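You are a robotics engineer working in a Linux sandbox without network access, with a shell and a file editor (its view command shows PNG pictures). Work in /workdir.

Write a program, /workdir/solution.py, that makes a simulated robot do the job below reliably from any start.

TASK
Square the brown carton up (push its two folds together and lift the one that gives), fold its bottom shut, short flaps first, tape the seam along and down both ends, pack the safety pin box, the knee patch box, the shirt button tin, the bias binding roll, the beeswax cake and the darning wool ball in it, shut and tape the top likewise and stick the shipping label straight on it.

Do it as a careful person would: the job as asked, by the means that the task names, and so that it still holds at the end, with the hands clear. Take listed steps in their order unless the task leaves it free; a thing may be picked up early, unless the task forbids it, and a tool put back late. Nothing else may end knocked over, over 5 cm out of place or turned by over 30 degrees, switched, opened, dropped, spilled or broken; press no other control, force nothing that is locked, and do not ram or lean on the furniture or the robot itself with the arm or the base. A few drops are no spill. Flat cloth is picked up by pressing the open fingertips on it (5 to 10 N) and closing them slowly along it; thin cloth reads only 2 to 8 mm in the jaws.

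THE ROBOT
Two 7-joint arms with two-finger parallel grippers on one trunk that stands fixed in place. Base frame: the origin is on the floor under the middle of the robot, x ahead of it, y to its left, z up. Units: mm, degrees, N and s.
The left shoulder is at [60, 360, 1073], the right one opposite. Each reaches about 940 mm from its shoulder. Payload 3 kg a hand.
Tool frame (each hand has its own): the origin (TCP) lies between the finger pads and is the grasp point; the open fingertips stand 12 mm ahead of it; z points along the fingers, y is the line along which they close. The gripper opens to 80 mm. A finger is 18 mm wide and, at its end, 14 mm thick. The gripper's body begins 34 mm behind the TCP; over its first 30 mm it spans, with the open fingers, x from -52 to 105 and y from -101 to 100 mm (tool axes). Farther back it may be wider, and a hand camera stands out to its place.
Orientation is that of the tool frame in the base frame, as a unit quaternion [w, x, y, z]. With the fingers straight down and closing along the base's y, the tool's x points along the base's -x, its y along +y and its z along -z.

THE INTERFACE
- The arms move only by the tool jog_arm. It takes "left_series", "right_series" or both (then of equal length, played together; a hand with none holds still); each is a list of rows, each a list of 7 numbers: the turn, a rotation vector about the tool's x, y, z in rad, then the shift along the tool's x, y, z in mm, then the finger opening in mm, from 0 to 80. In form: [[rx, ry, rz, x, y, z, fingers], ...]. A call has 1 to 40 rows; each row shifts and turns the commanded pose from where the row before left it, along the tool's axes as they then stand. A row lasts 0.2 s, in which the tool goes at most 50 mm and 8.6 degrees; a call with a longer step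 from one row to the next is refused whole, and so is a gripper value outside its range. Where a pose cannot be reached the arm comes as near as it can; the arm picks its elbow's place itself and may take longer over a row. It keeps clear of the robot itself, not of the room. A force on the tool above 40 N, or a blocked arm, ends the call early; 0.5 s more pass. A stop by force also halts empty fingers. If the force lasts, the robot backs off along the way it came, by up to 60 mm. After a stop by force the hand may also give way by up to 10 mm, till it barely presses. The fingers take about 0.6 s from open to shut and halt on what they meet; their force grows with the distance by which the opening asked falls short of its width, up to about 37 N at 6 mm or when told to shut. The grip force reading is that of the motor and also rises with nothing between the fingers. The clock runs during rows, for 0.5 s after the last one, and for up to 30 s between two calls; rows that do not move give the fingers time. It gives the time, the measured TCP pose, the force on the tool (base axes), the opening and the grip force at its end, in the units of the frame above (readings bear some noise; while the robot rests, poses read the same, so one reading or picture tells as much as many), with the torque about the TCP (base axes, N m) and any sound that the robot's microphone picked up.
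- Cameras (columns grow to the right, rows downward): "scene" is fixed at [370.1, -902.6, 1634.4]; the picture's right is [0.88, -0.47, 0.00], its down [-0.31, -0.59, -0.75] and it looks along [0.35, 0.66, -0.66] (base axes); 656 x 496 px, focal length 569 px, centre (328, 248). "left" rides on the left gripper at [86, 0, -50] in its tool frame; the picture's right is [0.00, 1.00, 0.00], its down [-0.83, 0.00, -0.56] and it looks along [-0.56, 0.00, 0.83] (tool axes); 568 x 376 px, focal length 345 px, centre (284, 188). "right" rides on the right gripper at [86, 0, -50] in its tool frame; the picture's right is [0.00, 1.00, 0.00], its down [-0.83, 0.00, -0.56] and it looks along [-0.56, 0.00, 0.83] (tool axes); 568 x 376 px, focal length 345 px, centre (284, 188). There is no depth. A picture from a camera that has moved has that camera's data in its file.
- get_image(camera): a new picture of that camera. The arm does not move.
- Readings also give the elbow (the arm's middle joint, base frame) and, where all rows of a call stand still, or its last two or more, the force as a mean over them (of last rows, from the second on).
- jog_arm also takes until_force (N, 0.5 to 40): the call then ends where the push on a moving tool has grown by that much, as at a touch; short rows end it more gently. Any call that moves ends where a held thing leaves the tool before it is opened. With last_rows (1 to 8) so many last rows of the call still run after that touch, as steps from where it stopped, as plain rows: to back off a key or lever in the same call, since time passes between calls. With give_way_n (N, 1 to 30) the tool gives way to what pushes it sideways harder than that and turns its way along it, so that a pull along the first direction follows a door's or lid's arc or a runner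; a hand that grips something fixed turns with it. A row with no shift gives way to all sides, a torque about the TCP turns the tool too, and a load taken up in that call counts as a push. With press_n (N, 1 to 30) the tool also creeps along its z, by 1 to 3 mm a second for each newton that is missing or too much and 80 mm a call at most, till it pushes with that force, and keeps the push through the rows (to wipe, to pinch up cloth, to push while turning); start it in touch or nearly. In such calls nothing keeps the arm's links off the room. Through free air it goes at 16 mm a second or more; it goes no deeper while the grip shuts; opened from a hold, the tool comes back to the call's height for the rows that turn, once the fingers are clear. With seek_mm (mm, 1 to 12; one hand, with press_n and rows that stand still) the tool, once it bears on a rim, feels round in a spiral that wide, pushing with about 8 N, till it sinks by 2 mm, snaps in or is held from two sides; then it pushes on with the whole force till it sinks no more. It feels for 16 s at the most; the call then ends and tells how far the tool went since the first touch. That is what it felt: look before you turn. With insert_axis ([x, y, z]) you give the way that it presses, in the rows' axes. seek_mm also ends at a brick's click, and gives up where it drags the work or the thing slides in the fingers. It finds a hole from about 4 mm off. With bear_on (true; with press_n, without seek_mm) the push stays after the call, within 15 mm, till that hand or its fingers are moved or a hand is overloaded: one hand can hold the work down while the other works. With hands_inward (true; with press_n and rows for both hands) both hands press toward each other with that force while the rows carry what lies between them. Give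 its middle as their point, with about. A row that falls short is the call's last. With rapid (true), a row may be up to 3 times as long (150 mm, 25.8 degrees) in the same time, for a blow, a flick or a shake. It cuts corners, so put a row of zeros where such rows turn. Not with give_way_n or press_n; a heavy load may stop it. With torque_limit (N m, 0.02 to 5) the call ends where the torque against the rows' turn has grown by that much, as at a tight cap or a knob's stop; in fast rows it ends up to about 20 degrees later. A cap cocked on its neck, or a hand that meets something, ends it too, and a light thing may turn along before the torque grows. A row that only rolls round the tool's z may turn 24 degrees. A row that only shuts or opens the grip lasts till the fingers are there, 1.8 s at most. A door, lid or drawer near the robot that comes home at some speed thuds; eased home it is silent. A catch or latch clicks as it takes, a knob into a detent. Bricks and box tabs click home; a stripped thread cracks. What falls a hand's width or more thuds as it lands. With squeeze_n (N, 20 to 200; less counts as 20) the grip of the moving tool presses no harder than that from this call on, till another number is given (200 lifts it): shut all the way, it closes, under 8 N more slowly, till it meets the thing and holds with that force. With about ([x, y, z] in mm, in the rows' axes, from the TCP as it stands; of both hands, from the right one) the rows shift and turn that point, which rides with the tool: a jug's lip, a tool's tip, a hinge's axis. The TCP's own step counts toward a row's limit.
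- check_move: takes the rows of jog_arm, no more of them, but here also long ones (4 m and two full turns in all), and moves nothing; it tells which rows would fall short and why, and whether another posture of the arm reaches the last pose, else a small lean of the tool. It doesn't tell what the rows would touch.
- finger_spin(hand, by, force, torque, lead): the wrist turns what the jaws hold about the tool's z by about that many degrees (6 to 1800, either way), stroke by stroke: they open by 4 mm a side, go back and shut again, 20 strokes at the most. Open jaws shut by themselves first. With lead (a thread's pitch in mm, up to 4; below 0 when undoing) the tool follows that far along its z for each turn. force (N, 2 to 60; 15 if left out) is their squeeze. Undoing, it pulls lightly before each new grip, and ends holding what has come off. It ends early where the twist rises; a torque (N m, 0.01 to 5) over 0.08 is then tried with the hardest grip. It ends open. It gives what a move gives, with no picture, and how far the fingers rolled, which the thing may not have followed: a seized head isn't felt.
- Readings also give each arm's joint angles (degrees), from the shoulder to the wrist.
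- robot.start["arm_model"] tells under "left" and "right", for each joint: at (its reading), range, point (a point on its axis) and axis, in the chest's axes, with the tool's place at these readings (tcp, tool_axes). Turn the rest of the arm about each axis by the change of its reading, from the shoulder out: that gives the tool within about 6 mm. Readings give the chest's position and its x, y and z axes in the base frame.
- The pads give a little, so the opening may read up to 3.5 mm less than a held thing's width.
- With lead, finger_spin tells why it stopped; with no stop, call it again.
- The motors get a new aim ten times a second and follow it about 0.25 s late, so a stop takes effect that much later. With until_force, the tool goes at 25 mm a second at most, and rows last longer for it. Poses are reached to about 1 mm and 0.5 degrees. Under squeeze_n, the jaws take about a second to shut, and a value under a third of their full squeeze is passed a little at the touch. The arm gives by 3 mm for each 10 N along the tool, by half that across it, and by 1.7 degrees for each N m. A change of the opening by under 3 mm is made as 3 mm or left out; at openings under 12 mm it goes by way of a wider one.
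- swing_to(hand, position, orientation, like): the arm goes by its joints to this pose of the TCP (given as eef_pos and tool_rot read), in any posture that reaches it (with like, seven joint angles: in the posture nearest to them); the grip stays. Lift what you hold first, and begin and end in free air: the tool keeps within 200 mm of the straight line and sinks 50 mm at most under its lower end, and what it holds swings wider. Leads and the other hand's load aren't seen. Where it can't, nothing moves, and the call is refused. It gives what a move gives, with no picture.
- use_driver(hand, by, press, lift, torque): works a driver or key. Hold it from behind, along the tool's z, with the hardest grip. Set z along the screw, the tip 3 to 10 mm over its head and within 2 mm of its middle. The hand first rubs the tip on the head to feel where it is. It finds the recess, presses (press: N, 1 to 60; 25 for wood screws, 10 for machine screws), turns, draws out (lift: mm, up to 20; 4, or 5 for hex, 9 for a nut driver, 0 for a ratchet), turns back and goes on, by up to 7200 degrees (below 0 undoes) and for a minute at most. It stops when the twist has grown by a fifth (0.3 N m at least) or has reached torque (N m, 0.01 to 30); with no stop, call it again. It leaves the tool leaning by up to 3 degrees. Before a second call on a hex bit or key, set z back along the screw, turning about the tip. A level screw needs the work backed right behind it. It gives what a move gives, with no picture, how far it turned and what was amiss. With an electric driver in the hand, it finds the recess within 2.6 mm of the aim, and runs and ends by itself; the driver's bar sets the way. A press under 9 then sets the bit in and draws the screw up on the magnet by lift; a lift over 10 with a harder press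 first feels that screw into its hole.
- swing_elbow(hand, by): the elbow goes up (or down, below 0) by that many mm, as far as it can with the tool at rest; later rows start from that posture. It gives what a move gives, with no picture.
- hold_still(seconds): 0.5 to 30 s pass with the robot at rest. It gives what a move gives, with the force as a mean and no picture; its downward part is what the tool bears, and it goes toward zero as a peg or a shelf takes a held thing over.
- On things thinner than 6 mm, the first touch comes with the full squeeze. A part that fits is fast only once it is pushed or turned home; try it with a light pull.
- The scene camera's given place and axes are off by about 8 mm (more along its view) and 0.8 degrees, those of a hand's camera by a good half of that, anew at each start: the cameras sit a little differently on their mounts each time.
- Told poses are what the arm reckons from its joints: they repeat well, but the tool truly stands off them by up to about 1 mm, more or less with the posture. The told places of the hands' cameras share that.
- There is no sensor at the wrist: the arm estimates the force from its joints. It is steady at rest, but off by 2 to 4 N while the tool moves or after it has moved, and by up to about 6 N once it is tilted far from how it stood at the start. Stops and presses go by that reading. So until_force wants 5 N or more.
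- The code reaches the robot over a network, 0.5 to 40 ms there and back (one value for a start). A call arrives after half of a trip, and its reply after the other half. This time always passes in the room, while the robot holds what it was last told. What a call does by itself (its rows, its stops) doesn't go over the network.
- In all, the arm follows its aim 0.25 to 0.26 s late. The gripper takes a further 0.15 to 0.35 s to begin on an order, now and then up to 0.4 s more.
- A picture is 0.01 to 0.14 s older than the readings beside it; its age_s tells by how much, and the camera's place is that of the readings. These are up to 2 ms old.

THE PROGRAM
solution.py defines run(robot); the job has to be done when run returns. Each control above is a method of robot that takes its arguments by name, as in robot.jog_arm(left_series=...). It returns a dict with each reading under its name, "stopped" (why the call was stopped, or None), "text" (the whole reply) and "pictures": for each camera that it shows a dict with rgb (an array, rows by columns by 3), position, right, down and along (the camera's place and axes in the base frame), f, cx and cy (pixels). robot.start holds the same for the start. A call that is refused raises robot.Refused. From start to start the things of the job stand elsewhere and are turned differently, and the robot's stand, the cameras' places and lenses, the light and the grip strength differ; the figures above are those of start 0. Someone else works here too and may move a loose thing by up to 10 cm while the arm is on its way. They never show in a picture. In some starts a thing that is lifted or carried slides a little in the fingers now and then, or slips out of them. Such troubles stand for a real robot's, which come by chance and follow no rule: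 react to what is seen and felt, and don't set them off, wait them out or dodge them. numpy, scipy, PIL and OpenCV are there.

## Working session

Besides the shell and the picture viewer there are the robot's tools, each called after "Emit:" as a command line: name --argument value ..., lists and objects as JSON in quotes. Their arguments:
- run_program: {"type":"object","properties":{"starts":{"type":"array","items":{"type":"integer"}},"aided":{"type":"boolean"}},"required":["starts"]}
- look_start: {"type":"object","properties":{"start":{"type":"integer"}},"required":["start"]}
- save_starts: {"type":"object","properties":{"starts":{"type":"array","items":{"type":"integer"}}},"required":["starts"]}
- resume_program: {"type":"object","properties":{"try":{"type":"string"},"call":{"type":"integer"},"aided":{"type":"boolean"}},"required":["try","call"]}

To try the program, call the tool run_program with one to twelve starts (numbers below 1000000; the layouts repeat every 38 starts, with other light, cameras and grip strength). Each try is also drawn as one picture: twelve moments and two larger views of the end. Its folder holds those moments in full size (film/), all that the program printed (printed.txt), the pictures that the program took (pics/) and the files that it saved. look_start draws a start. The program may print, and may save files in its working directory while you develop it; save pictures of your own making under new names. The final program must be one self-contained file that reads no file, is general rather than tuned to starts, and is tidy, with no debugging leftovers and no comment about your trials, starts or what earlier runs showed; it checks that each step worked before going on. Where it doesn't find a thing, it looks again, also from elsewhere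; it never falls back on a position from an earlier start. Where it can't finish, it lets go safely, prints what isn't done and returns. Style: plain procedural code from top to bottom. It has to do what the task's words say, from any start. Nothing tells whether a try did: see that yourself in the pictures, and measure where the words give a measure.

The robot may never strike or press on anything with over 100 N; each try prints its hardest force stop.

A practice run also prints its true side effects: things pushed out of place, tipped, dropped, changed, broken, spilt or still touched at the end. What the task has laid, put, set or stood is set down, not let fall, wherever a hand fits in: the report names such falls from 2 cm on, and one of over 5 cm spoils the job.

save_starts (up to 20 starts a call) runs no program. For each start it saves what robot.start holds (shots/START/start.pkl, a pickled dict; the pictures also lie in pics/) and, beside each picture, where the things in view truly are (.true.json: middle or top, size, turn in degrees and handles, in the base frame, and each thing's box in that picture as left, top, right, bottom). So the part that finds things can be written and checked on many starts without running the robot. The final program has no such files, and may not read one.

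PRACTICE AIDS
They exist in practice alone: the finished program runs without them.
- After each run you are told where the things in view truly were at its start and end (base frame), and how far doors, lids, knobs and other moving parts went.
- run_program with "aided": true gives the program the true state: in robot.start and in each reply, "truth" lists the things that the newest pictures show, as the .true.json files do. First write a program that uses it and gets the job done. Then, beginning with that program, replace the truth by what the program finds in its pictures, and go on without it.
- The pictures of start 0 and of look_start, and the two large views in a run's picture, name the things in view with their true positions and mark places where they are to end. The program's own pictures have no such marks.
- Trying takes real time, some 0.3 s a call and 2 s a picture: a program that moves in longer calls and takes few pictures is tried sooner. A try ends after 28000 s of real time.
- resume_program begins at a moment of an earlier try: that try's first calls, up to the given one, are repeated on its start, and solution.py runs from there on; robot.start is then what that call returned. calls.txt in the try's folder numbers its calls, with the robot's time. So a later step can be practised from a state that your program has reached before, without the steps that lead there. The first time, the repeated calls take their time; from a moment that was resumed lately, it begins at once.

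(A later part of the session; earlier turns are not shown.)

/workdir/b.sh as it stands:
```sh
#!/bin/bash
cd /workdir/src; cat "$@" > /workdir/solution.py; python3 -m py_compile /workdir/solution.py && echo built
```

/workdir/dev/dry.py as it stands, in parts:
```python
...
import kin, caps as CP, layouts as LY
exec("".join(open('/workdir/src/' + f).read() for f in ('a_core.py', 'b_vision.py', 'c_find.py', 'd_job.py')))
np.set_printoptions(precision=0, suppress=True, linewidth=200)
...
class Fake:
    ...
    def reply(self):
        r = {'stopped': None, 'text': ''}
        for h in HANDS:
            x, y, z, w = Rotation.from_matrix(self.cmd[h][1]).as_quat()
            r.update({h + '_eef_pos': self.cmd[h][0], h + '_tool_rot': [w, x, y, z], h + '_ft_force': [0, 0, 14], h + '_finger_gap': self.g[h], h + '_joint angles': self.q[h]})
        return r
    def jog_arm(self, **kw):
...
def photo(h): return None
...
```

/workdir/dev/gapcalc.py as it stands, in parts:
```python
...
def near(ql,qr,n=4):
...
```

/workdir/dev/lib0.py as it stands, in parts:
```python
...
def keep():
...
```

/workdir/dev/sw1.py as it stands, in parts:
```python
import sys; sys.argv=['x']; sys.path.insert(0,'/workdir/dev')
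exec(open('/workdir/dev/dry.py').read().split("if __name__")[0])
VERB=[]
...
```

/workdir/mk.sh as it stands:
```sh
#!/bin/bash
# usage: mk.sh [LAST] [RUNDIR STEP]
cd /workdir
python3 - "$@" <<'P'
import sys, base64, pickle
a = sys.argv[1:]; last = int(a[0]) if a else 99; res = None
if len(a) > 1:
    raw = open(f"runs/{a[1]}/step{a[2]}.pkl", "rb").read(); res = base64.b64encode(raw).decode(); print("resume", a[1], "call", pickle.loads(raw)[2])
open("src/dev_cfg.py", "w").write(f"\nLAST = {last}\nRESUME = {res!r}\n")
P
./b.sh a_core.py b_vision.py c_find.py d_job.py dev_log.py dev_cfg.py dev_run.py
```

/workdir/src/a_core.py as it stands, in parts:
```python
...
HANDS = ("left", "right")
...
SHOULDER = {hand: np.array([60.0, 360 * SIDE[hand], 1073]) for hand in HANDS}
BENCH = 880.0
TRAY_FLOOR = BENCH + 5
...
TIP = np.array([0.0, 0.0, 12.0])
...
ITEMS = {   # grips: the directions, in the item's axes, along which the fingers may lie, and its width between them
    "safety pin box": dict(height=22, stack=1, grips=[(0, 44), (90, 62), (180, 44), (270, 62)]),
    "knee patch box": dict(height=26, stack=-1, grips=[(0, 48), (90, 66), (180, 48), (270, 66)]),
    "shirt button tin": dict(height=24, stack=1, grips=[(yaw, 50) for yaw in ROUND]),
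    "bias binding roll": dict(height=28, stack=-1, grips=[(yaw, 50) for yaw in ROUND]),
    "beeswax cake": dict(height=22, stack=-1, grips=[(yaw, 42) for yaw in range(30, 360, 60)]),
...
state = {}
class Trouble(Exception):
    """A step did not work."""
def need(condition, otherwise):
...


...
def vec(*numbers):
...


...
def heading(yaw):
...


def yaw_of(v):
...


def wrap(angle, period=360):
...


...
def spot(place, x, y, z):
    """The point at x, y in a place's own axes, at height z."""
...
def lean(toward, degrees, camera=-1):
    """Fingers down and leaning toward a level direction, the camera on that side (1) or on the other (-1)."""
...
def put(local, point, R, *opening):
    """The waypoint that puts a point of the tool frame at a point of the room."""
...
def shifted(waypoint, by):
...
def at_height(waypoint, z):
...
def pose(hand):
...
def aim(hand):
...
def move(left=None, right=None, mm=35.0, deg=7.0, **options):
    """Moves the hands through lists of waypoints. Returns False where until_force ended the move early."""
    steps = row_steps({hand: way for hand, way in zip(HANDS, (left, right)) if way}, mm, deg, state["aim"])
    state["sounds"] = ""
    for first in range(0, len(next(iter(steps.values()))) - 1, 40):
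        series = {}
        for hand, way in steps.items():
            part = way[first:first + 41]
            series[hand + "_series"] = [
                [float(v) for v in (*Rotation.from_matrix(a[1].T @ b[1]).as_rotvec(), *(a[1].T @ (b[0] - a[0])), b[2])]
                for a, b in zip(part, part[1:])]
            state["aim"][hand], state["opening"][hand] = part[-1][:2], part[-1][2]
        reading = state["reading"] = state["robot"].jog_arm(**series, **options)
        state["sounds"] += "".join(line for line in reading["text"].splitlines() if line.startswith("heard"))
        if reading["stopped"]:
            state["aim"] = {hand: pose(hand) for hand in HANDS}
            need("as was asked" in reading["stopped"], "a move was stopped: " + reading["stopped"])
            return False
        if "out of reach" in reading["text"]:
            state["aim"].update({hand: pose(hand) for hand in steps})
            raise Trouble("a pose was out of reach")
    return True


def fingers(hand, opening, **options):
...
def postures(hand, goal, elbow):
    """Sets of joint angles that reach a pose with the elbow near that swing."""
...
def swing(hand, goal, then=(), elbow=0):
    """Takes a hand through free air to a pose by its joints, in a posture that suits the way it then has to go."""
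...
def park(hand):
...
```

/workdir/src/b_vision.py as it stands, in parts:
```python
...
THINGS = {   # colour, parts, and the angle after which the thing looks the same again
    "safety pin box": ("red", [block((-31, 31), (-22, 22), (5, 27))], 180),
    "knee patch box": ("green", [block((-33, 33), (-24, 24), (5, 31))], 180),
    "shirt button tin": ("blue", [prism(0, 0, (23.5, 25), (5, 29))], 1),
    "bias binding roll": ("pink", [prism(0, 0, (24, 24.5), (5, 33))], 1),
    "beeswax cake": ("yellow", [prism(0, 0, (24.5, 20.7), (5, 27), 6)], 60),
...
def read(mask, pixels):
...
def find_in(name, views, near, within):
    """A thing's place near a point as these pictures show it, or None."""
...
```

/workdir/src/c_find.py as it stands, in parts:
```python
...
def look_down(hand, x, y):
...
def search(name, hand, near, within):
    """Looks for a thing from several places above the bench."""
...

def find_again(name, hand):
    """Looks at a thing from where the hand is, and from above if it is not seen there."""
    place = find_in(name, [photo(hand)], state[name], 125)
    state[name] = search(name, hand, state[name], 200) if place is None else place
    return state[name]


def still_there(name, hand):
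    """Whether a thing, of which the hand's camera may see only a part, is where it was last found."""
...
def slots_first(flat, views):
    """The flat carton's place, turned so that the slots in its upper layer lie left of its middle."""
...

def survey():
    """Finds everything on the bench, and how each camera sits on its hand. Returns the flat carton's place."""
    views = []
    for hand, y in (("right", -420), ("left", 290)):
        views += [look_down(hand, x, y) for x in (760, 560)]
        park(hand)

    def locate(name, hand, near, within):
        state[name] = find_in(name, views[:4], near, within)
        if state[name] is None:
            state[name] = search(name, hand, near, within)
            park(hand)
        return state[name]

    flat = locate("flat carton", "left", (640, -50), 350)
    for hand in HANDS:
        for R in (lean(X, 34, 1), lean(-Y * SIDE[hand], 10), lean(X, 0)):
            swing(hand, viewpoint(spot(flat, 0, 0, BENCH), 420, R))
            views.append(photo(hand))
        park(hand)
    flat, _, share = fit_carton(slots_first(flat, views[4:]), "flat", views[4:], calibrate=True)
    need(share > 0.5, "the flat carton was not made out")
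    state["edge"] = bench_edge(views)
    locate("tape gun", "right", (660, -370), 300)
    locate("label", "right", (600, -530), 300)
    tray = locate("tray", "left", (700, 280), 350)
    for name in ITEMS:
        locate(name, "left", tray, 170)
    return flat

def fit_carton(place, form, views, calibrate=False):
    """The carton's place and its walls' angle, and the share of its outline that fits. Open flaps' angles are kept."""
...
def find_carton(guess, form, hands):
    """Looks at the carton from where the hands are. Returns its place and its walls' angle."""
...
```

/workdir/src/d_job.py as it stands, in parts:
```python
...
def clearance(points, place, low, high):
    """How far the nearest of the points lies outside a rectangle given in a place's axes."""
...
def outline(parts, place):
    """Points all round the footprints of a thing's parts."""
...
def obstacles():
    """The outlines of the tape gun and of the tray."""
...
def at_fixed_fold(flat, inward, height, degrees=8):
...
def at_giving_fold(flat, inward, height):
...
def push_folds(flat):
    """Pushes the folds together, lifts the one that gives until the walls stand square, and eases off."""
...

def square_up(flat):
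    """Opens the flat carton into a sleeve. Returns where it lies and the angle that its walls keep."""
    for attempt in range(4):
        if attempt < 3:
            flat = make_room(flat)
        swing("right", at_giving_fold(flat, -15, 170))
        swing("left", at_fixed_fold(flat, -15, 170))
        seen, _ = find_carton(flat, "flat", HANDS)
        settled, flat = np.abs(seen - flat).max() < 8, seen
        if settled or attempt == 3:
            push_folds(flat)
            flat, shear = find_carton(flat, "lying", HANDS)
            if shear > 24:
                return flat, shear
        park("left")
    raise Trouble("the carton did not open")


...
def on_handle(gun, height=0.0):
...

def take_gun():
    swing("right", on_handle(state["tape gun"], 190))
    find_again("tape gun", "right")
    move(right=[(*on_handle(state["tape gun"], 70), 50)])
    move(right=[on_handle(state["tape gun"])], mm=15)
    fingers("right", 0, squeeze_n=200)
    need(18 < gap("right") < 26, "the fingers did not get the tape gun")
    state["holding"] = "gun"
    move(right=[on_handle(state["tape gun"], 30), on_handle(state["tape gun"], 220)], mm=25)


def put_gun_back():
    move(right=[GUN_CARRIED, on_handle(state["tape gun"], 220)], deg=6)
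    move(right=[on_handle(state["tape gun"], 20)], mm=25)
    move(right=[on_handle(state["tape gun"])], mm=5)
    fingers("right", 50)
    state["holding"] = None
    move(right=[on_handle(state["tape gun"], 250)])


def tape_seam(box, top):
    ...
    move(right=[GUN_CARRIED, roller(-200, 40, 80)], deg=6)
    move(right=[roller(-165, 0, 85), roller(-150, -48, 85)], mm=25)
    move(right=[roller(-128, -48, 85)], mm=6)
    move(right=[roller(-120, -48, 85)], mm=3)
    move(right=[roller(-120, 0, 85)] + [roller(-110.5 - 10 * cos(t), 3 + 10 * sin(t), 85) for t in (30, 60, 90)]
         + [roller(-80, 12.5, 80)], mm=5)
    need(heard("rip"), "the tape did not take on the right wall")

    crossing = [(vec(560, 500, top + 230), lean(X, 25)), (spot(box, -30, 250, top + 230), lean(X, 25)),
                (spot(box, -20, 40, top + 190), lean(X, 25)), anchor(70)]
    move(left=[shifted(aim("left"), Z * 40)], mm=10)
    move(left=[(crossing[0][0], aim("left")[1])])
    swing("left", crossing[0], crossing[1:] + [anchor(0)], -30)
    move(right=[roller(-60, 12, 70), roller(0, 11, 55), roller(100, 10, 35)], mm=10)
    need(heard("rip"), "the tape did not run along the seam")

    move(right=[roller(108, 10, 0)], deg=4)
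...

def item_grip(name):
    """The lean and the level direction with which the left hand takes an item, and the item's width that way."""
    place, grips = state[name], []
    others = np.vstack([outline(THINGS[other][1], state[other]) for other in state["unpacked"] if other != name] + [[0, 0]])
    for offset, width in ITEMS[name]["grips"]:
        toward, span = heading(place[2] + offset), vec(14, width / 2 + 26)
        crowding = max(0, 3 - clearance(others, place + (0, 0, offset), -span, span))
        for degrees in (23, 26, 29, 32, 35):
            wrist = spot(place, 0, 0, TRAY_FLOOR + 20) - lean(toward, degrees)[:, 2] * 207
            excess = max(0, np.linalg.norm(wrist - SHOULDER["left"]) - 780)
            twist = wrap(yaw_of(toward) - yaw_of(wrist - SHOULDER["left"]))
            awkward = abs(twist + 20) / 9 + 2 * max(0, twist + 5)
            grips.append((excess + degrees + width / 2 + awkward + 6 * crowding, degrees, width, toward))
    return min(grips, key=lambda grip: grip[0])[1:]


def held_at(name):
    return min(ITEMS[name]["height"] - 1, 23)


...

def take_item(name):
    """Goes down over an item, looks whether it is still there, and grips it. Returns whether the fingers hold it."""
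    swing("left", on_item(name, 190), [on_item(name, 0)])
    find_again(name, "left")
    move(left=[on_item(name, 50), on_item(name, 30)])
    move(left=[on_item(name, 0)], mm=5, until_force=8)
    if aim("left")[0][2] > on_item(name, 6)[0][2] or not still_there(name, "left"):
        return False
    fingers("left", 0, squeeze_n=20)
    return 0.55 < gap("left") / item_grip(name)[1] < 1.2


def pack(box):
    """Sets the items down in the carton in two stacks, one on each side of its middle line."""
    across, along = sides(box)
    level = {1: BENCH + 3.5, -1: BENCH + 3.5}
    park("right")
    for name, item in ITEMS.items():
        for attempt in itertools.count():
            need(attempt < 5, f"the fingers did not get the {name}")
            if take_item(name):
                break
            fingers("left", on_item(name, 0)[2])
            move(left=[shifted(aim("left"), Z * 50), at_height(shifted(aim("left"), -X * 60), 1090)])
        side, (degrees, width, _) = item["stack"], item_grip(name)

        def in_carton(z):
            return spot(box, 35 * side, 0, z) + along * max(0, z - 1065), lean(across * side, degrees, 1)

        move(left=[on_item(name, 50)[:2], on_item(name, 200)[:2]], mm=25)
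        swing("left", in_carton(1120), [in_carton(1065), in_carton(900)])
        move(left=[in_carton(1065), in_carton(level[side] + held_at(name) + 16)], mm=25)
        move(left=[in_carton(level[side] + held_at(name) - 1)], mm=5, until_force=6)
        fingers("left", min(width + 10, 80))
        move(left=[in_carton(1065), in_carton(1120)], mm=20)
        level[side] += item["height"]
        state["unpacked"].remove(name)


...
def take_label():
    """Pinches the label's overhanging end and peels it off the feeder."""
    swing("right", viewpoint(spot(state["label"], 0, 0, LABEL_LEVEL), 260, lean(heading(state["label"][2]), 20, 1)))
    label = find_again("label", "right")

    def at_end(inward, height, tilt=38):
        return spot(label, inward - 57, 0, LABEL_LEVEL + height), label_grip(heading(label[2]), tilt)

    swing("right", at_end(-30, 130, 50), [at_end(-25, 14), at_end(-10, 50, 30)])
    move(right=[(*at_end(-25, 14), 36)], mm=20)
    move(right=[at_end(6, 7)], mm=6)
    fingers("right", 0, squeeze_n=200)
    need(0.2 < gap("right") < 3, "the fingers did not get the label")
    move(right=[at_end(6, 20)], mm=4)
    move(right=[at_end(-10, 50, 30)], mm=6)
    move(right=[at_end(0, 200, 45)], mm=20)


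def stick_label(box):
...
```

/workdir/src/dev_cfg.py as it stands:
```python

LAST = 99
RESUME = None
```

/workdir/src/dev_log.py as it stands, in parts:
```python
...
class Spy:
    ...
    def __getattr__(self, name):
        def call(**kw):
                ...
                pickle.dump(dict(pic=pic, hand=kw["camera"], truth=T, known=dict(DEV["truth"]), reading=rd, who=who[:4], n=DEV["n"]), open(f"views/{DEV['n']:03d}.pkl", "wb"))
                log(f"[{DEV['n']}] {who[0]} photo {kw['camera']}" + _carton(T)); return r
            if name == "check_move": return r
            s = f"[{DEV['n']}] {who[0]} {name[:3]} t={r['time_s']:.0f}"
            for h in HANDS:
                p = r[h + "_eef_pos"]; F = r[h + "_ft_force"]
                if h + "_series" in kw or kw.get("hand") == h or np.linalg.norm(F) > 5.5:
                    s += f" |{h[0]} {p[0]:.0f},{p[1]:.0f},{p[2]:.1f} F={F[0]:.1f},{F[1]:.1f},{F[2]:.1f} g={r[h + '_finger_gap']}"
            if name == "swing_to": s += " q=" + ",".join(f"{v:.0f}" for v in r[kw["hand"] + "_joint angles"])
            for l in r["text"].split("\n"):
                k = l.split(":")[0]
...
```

```bash
cd /workdir; cp -r src src_v1; python3 - <<'E'
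import re
def sub(path, old, new):
    s = open(path).read(); assert s.count(old) == 1, (path, old, s.count(old)); open(path, 'w').write(s.replace(old, new))
A, B, C, D, L = ['src/' + f for f in ('a_core.py', 'b_vision.py', 'c_find.py', 'd_job.py', 'dev_log.py')]
sub(A, '''            state["aim"].update({hand: pose(hand) for hand in steps})
            raise Trouble("a pose was out of reach")
''', '''            short = [hand for hand in steps if hand + " hand out of reach" in reading["text"]]
            shortfall = max(np.linalg.norm(aim(hand)[0] - pose(hand)[0]) for hand in short)
            state["aim"].update({hand: pose(hand) for hand in short})
            need(shortfall < 12, "a pose was out of reach")
''')
sub(C, '''def survey():''', '''def find_flat(near):
    """Looks for the flat carton from above."""
    for dy in (0, -120, 120):
        views = [look_down("right", near[0] + dx, near[1] + dy) for dx in (90, -70)]
        flat = find_in("flat carton", views, near, 250)
        if flat is not None:
            flat, _, share = fit_carton(slots_first(flat, views), "flat", views)
            if share > 0.8:
                return flat
    raise Trouble("the flat carton was not found")


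def survey():''')
sub(C, '''    for hand, y in (("right", -420), ("left", 290)):
        views += [look_down(hand, x, y) for x in (760, 560)]
        park(hand)
''', '''    for hand, ys in (("left", [290]), ("right", [-420, -70])):
        views += [look_down(hand, x, y) for y in ys for x in (760, 560)]
        park(hand)
''')
sub(C, "find_in(name, views[:4], near, within)", "find_in(name, views[:6], near, within)")
sub(C, '''fit_carton(slots_first(flat, views[4:]), "flat", views[4:], calibrate=True)
    need(share > 0.5,''', '''fit_carton(slots_first(flat, views[6:]), "flat", views[6:], calibrate=True)
    need(share > 0.75,''')
E
grep -n "out of reach" runs/0[67]*/log.txt | cut -c1-400 | tail -3; grep -rh "commanded pose" runs/*/printed.txt runs/*/log.txt 2>/dev/null | sed 's/.*commanded pose/commanded pose/' | cut -c1-200 | sort | uniq -c | sort -rn | head; ls runs/079_start5; head -3 runs/079_start5/calls.txt
```

```text
runs/070_start8/log.txt:121:TROUBLE a pose was out of reach ['tape_bottom:1104', 'tape_seam:954']
runs/079_start5/log.txt:356:[308] tape_seam:983 jog t=709 |l 583,-59,1060.7 F=-1.1,-2.1,-0.7 g=20.1 <left hand out of reach, approached as far as the arm can: row 21 (row 21: joint 1 at its end (1 is at the shoulder); short by 4.0 mm and 1.0 degrees)>
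runs/079_start5/log.txt:357:TROUBLE a pose was out of reach ['tape_top:1180', 'tape_seam:983']
      2 commanded pose now lies on the row's line, as far along as the tool got>
      2 commanded pose is now the measured one
      1 commanded pose is now the measured one ['open_sleeve:1121', 'square_up:703', 'make_room:667', 'move:196']
      1 commanded pose is now the measured one ['fold_bottom:1094', 'fold_shut:821', 'move:196']
calls.txt
film
film.png
log.txt
pics
printed.txt
solution.py
step0.pkl
step1.pkl
step2.pkl
step3.pkl
step4.pkl
step5.pkl
step6.pkl
step7.pkl
step8.pkl
truth.pkl
views
1 5.7 s swing_to
2 5.7 s get_image
3 7.8 s swing_to
```

```bash
cd /workdir; cat > dev/ed.py <<'E'
A, B, C, D, L = ['/workdir/src/' + f for f in ('a_core.py', 'b_vision.py', 'c_find.py', 'd_job.py', 'dev_log.py')]
def sub(path, old, new):
    s = open(path).read(); assert s.count(old) == 1, (path, old, s.count(old)); open(path, 'w').write(s.replace(old, new))
def func(path, name, new):
    """replace a whole top-level function"""
    import re
    s = open(path).read(); m = re.search(rf"^def {name}\(.*?(?=^\S|\Z)", s, re.S | re.M); assert m, name
    tail = m.group(0)[len(m.group(0).rstrip()):]
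    open(path, 'w').write(s[:m.start()] + (new.strip() + tail if new.strip() else "") + s[m.end():])
E
python3 - <<'E'
import sys; sys.path.insert(0,'dev')
from ed import *
sub(A, '''    for first in range(0, len(next(iter(steps.values()))) - 1, 40):''', '''    for first in range(1, len(next(iter(steps.values()))), 40):''')
sub(A, "part = way[first:first + 41]", "part = [aim(hand)] + way[first:first + 40]")
func(D, "make_room", '''
def roomy_way(flat):
    """The places through which to slide the flat carton so that a hand fits in beside each fold; none if it lies well."""
    gun, tray = obstacles()

    def free(place):
        return clearance(np.vstack([gun, tray]), place, vec(-121, -185), vec(121, 185))

    def merit(place):
        room = min(free(place) - 4, clearance(gun, place, vec(-105, -223), vec(105, 0)),
                   clearance(tray, place, vec(-36, 0), vec(36, 218)))
        return min(room, 14) + 2 * min(room, 4) - abs(place[0] - home) / 20 - abs(place[2]) / 6

    home = max(state["edge"] + 125, 660)
    goal = max((vec(x, y, yaw) for x in np.arange(state["edge"] + 100, 760, 20) for y in range(-260, 120, 5)
                for yaw in range(-30, 31, 5)), key=merit)
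    if merit(flat) > merit(goal) - 5:
        return []
    ways = [[flat, vec(*pivot, flat[2]), vec(*pivot, goal[2]), goal]
            for pivot in (goal[:2], flat[:2], *(goal[:2] + (dx, dy) for dx in (0, -40, 40) for dy in range(-80, 81, 20)))]
    return max(ways, key=lambda way: min(8, *(free(place) for leg in zip(way, way[1:]) for place in np.linspace(*leg, 10)[1:])))


def slide_flat(way):
    """Presses the open fingertips on the flat carton and moves it over the bench."""
    def on_card(place, height):
        return put(TIP, spot(place, 0, 0, BENCH + 7 + height), lean(heading(place[2] - (way[0][2] + way[-1][2]) / 2), 0), 80)

    swing("right", on_card(way[0], 170), [on_card(place, 0) for place in way])
    move(right=[on_card(way[0], 30)])
    if not move(right=[on_card(way[0], 6)], mm=5, until_force=8):
        return move(right=[on_card(way[0], 170)])
    move(right=[on_card(way[0], -4)], mm=5)
    move(right=[on_card(place, -4) for place in way[1:]], mm=12, deg=5)
    move(right=[on_card(way[-1], 15), on_card(way[-1], 170)], mm=25)


def make_room(flat):
    for _ in range(3):
        way = roomy_way(flat)
        if way:
            slide_flat(way)
            flat = find_flat(way[-1])
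        if not way or np.abs(flat - way[-1]).max() < 5:
            break
    return flat
''')
func(D, "square_up", '''
def square_up(flat):
    """Opens the flat carton into a sleeve. Returns where it lies and the angle that its walls keep."""
    for _ in range(4):
        flat = make_room(flat)
        swing("right", at_giving_fold(flat, -15, 170))
        swing("left", at_fixed_fold(flat, -15, 170))
        seen, _, share = fit_carton(flat, "flat", [photo(hand) for hand in HANDS])
        if share > 0.7 and np.abs(seen - flat).max() < 8:
            push_folds(seen)
            flat, shear = find_carton(seen, "lying", HANDS)
            if shear > 24:
                return flat, shear
        park("left")
        flat = find_flat(flat)
    raise Trouble("the carton did not open")
''')
sub(D, '''    crossing = [(vec(560, 500, top + 230), lean(X, 25)),''', '''    crossing = [(vec(680, 520, top + 230), lean(X, 25)),''')
func(D, "item_grip", '''
def item_grip(name):
    """The direction, in the item's axes, and the lean with which the left hand takes an item, and its width that way."""
    place, grips = state[name], []
    others = np.vstack([outline(THINGS[other][1], state[other]) for other in state["unpacked"] if other != name] + [[0, 0]])
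    for offset, width in ITEMS[name]["grips"]:
        span = vec(14, width / 2 + 26)
        crowding = max(0, 3 - clearance(others, place + (0, 0, offset), -span, span))
        for degrees in (23, 26, 29, 32, 35):
            wrist = spot(place, 0, 0, TRAY_FLOOR + 20) - lean(heading(place[2] + offset), degrees)[:, 2] * 207
            excess = max(0, np.linalg.norm(wrist - SHOULDER["left"]) - 780)
            twist = wrap(place[2] + offset - yaw_of(wrist - SHOULDER["left"]))
            awkward = abs(twist) / 9 + 2 * max(0, 30 - abs(twist + 32))
            grips.append((excess + degrees + width / 2 + awkward + 6 * crowding, offset, degrees, width))
    for _, *grip in sorted(grips):
        if all(postures("left", on_item(name, grip, height), 0) for height in (0, 190)):
            return grip
    raise Trouble(f"the {name} is out of reach")
''')
func(D, "on_item", '''
def on_item(name, grip, height):
    offset, degrees, width = grip
    toward = heading(state[name][2] + offset)
    point = spot(state[name], 0, 0, TRAY_FLOOR + held_at(name) + height) - toward * max(0, height - 50) * 0.5
    return point, lean(toward, degrees, 1), min(width + 20, 80)
''')
func(D, "take_item", '''
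def take_item(name):
    """Goes down over an item, looks whether it is still there, and grips it. Returns the grip."""
    for _ in range(6):
        grip = item_grip(name)
        swing("left", on_item(name, grip, 190), [on_item(name, grip, 0)])
        if has_moved(name, "left"):
            continue
        move(left=[on_item(name, grip, 50), on_item(name, grip, 30)])
        move(left=[on_item(name, grip, 0)], mm=5, until_force=8)
        if aim("left")[0][2] < on_item(name, grip, 6)[0][2] and still_there(name, "left"):
            fingers("left", 0, squeeze_n=20)
            if 0.55 < gap("left") / grip[2] < 1.2:
                return grip
            fingers("left", on_item(name, grip, 0)[2])
        move(left=[shifted(aim("left"), Z * 50), at_height(shifted(aim("left"), -X * 60), 1090)])
    raise Trouble(f"the fingers did not get the {name}")
''')
sub(D, '''        for attempt in itertools.count():
            need(attempt < 5, f"the fingers did not get the {name}")
            if take_item(name):
                break
            fingers("left", on_item(name, 0)[2])
            move(left=[shifted(aim("left"), Z * 50), at_height(shifted(aim("left"), -X * 60), 1090)])
        side, (degrees, width, _) = item["stack"], item_grip(name)
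''', '''        _, degrees, width = grip = take_item(name)
        side = item["stack"]
''')
sub(D, "move(left=[on_item(name, 50)[:2], on_item(name, 200)[:2]], mm=25)", "move(left=[on_item(name, grip, 50)[:2], on_item(name, grip, 200)[:2]], mm=25)")
func(C, "find_again", '''
def has_moved(name, hand):
    """Finds a thing again, from where the hand is or else from above. Returns whether the hand has to aim anew."""
    before, place = state[name], find_in(name, [photo(hand)], state[name], 125)
    searched = place is None
    if searched:
        place = search(name, hand, before, 200)
    state[name] = vec(*place[:2], before[2] + wrap(place[2] - before[2], THINGS[name][2]))
    return searched or np.abs(state[name] - before).max() > 15
''')
func(D, "take_gun", '''
def take_gun():
    for _ in range(6):
        swing("right", on_handle(state["tape gun"], 190))
        if has_moved("tape gun", "right"):
            continue
        gun = state["tape gun"]
        move(right=[(*on_handle(gun, 70), 50), on_handle(gun, 35)])
        if move(right=[on_handle(gun)], mm=5, until_force=8):
            photo("right")
            fingers("right", 0, squeeze_n=200)
            if 18 < gap("right") < 26:
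                state["holding"] = "gun"
                move(right=[on_handle(gun, 30), on_handle(gun, 220)], mm=25)
                return photo("right")
            fingers("right", 50)
        move(right=[on_handle(gun, 190)])
    raise Trouble("the fingers did not get the tape gun")
''')
sub(D, '''    label = find_again("label", "right")
''', '''    has_moved("label", "right")
    label = state["label"]
''')
sub(D, '''    move(right=[at_end(6, 7)], mm=6)
''', '''    move(right=[at_end(6, 7)], mm=6)
    photo("right")
''')
sub(D, '''    move(right=[at_end(0, 200, 45)], mm=20)
''', '''    move(right=[at_end(0, 200, 45)], mm=20)
    photo("right")
''')
sub(L, '''            if name == "swing_to": s +=''', '''            for h in HANDS:
                q = np.array(r[h + "_joint angles"]); lo, hi = state["model"][h]["range"].T; sl = np.minimum(q - lo, hi - q)
                if sl.min() < 9 and h + "_series" in kw: s += f" TIGHT {h[0]} j{sl.argmin() + 1}={q[sl.argmin()]:.0f}"
            if name == "swing_to": s +=''')
s = open('dev/dry.py').read()
s = s.replace('''def find_again(name, hand):
    if name in ITEMS: state['gone'] = state.get('gone', ()) + (name,)
    return state[name]''', '''def has_moved(name, hand):
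    if name in ITEMS: state['gone'] = state.get('gone', ()) + (name,)
    return False
def find_flat(near): return near
def fit_carton(place, form, views): return place, 2, 1
_gap = gap
def gap(h): return {'take_gun': 22, 'take_item': 45}.get(sys._getframe(1).f_code.co_name, 3)''')
open('dev/dry.py', 'w').write(s)
E
cp src/c_find.py /tmp/c.py; time OMP_NUM_THREADS=1 python3 dev/dry.py "[1,5,9,34]" 8
```

```text
5 484 [600. -70.  -0.] [600. -70.  55.];  9 380 [600. -10.   5.] [600. -10.  55.];  1 484 [600. -40.   2.] [600. -40.  55.];  34 535 [ 617. -100.   -3.] [ 600. -120.   55.];  tape_seam:402@tape_bot    arms          6 fore1/fore2  1: [34]
tape_seam:404@tape_bot    arms          5 fore1/fore2  1: [34]
tape_seam:405@tape_bot    arms          5 fore2/fore2  1: [34]
tape_seam:407@tape_bot    arms          5 fore2/fore2  1: [34]
real	0m52.985s
user	1m43.027s
sys	0m0.296s
```

```bash
cd /workdir; ./mk.sh
```

```text
built
```

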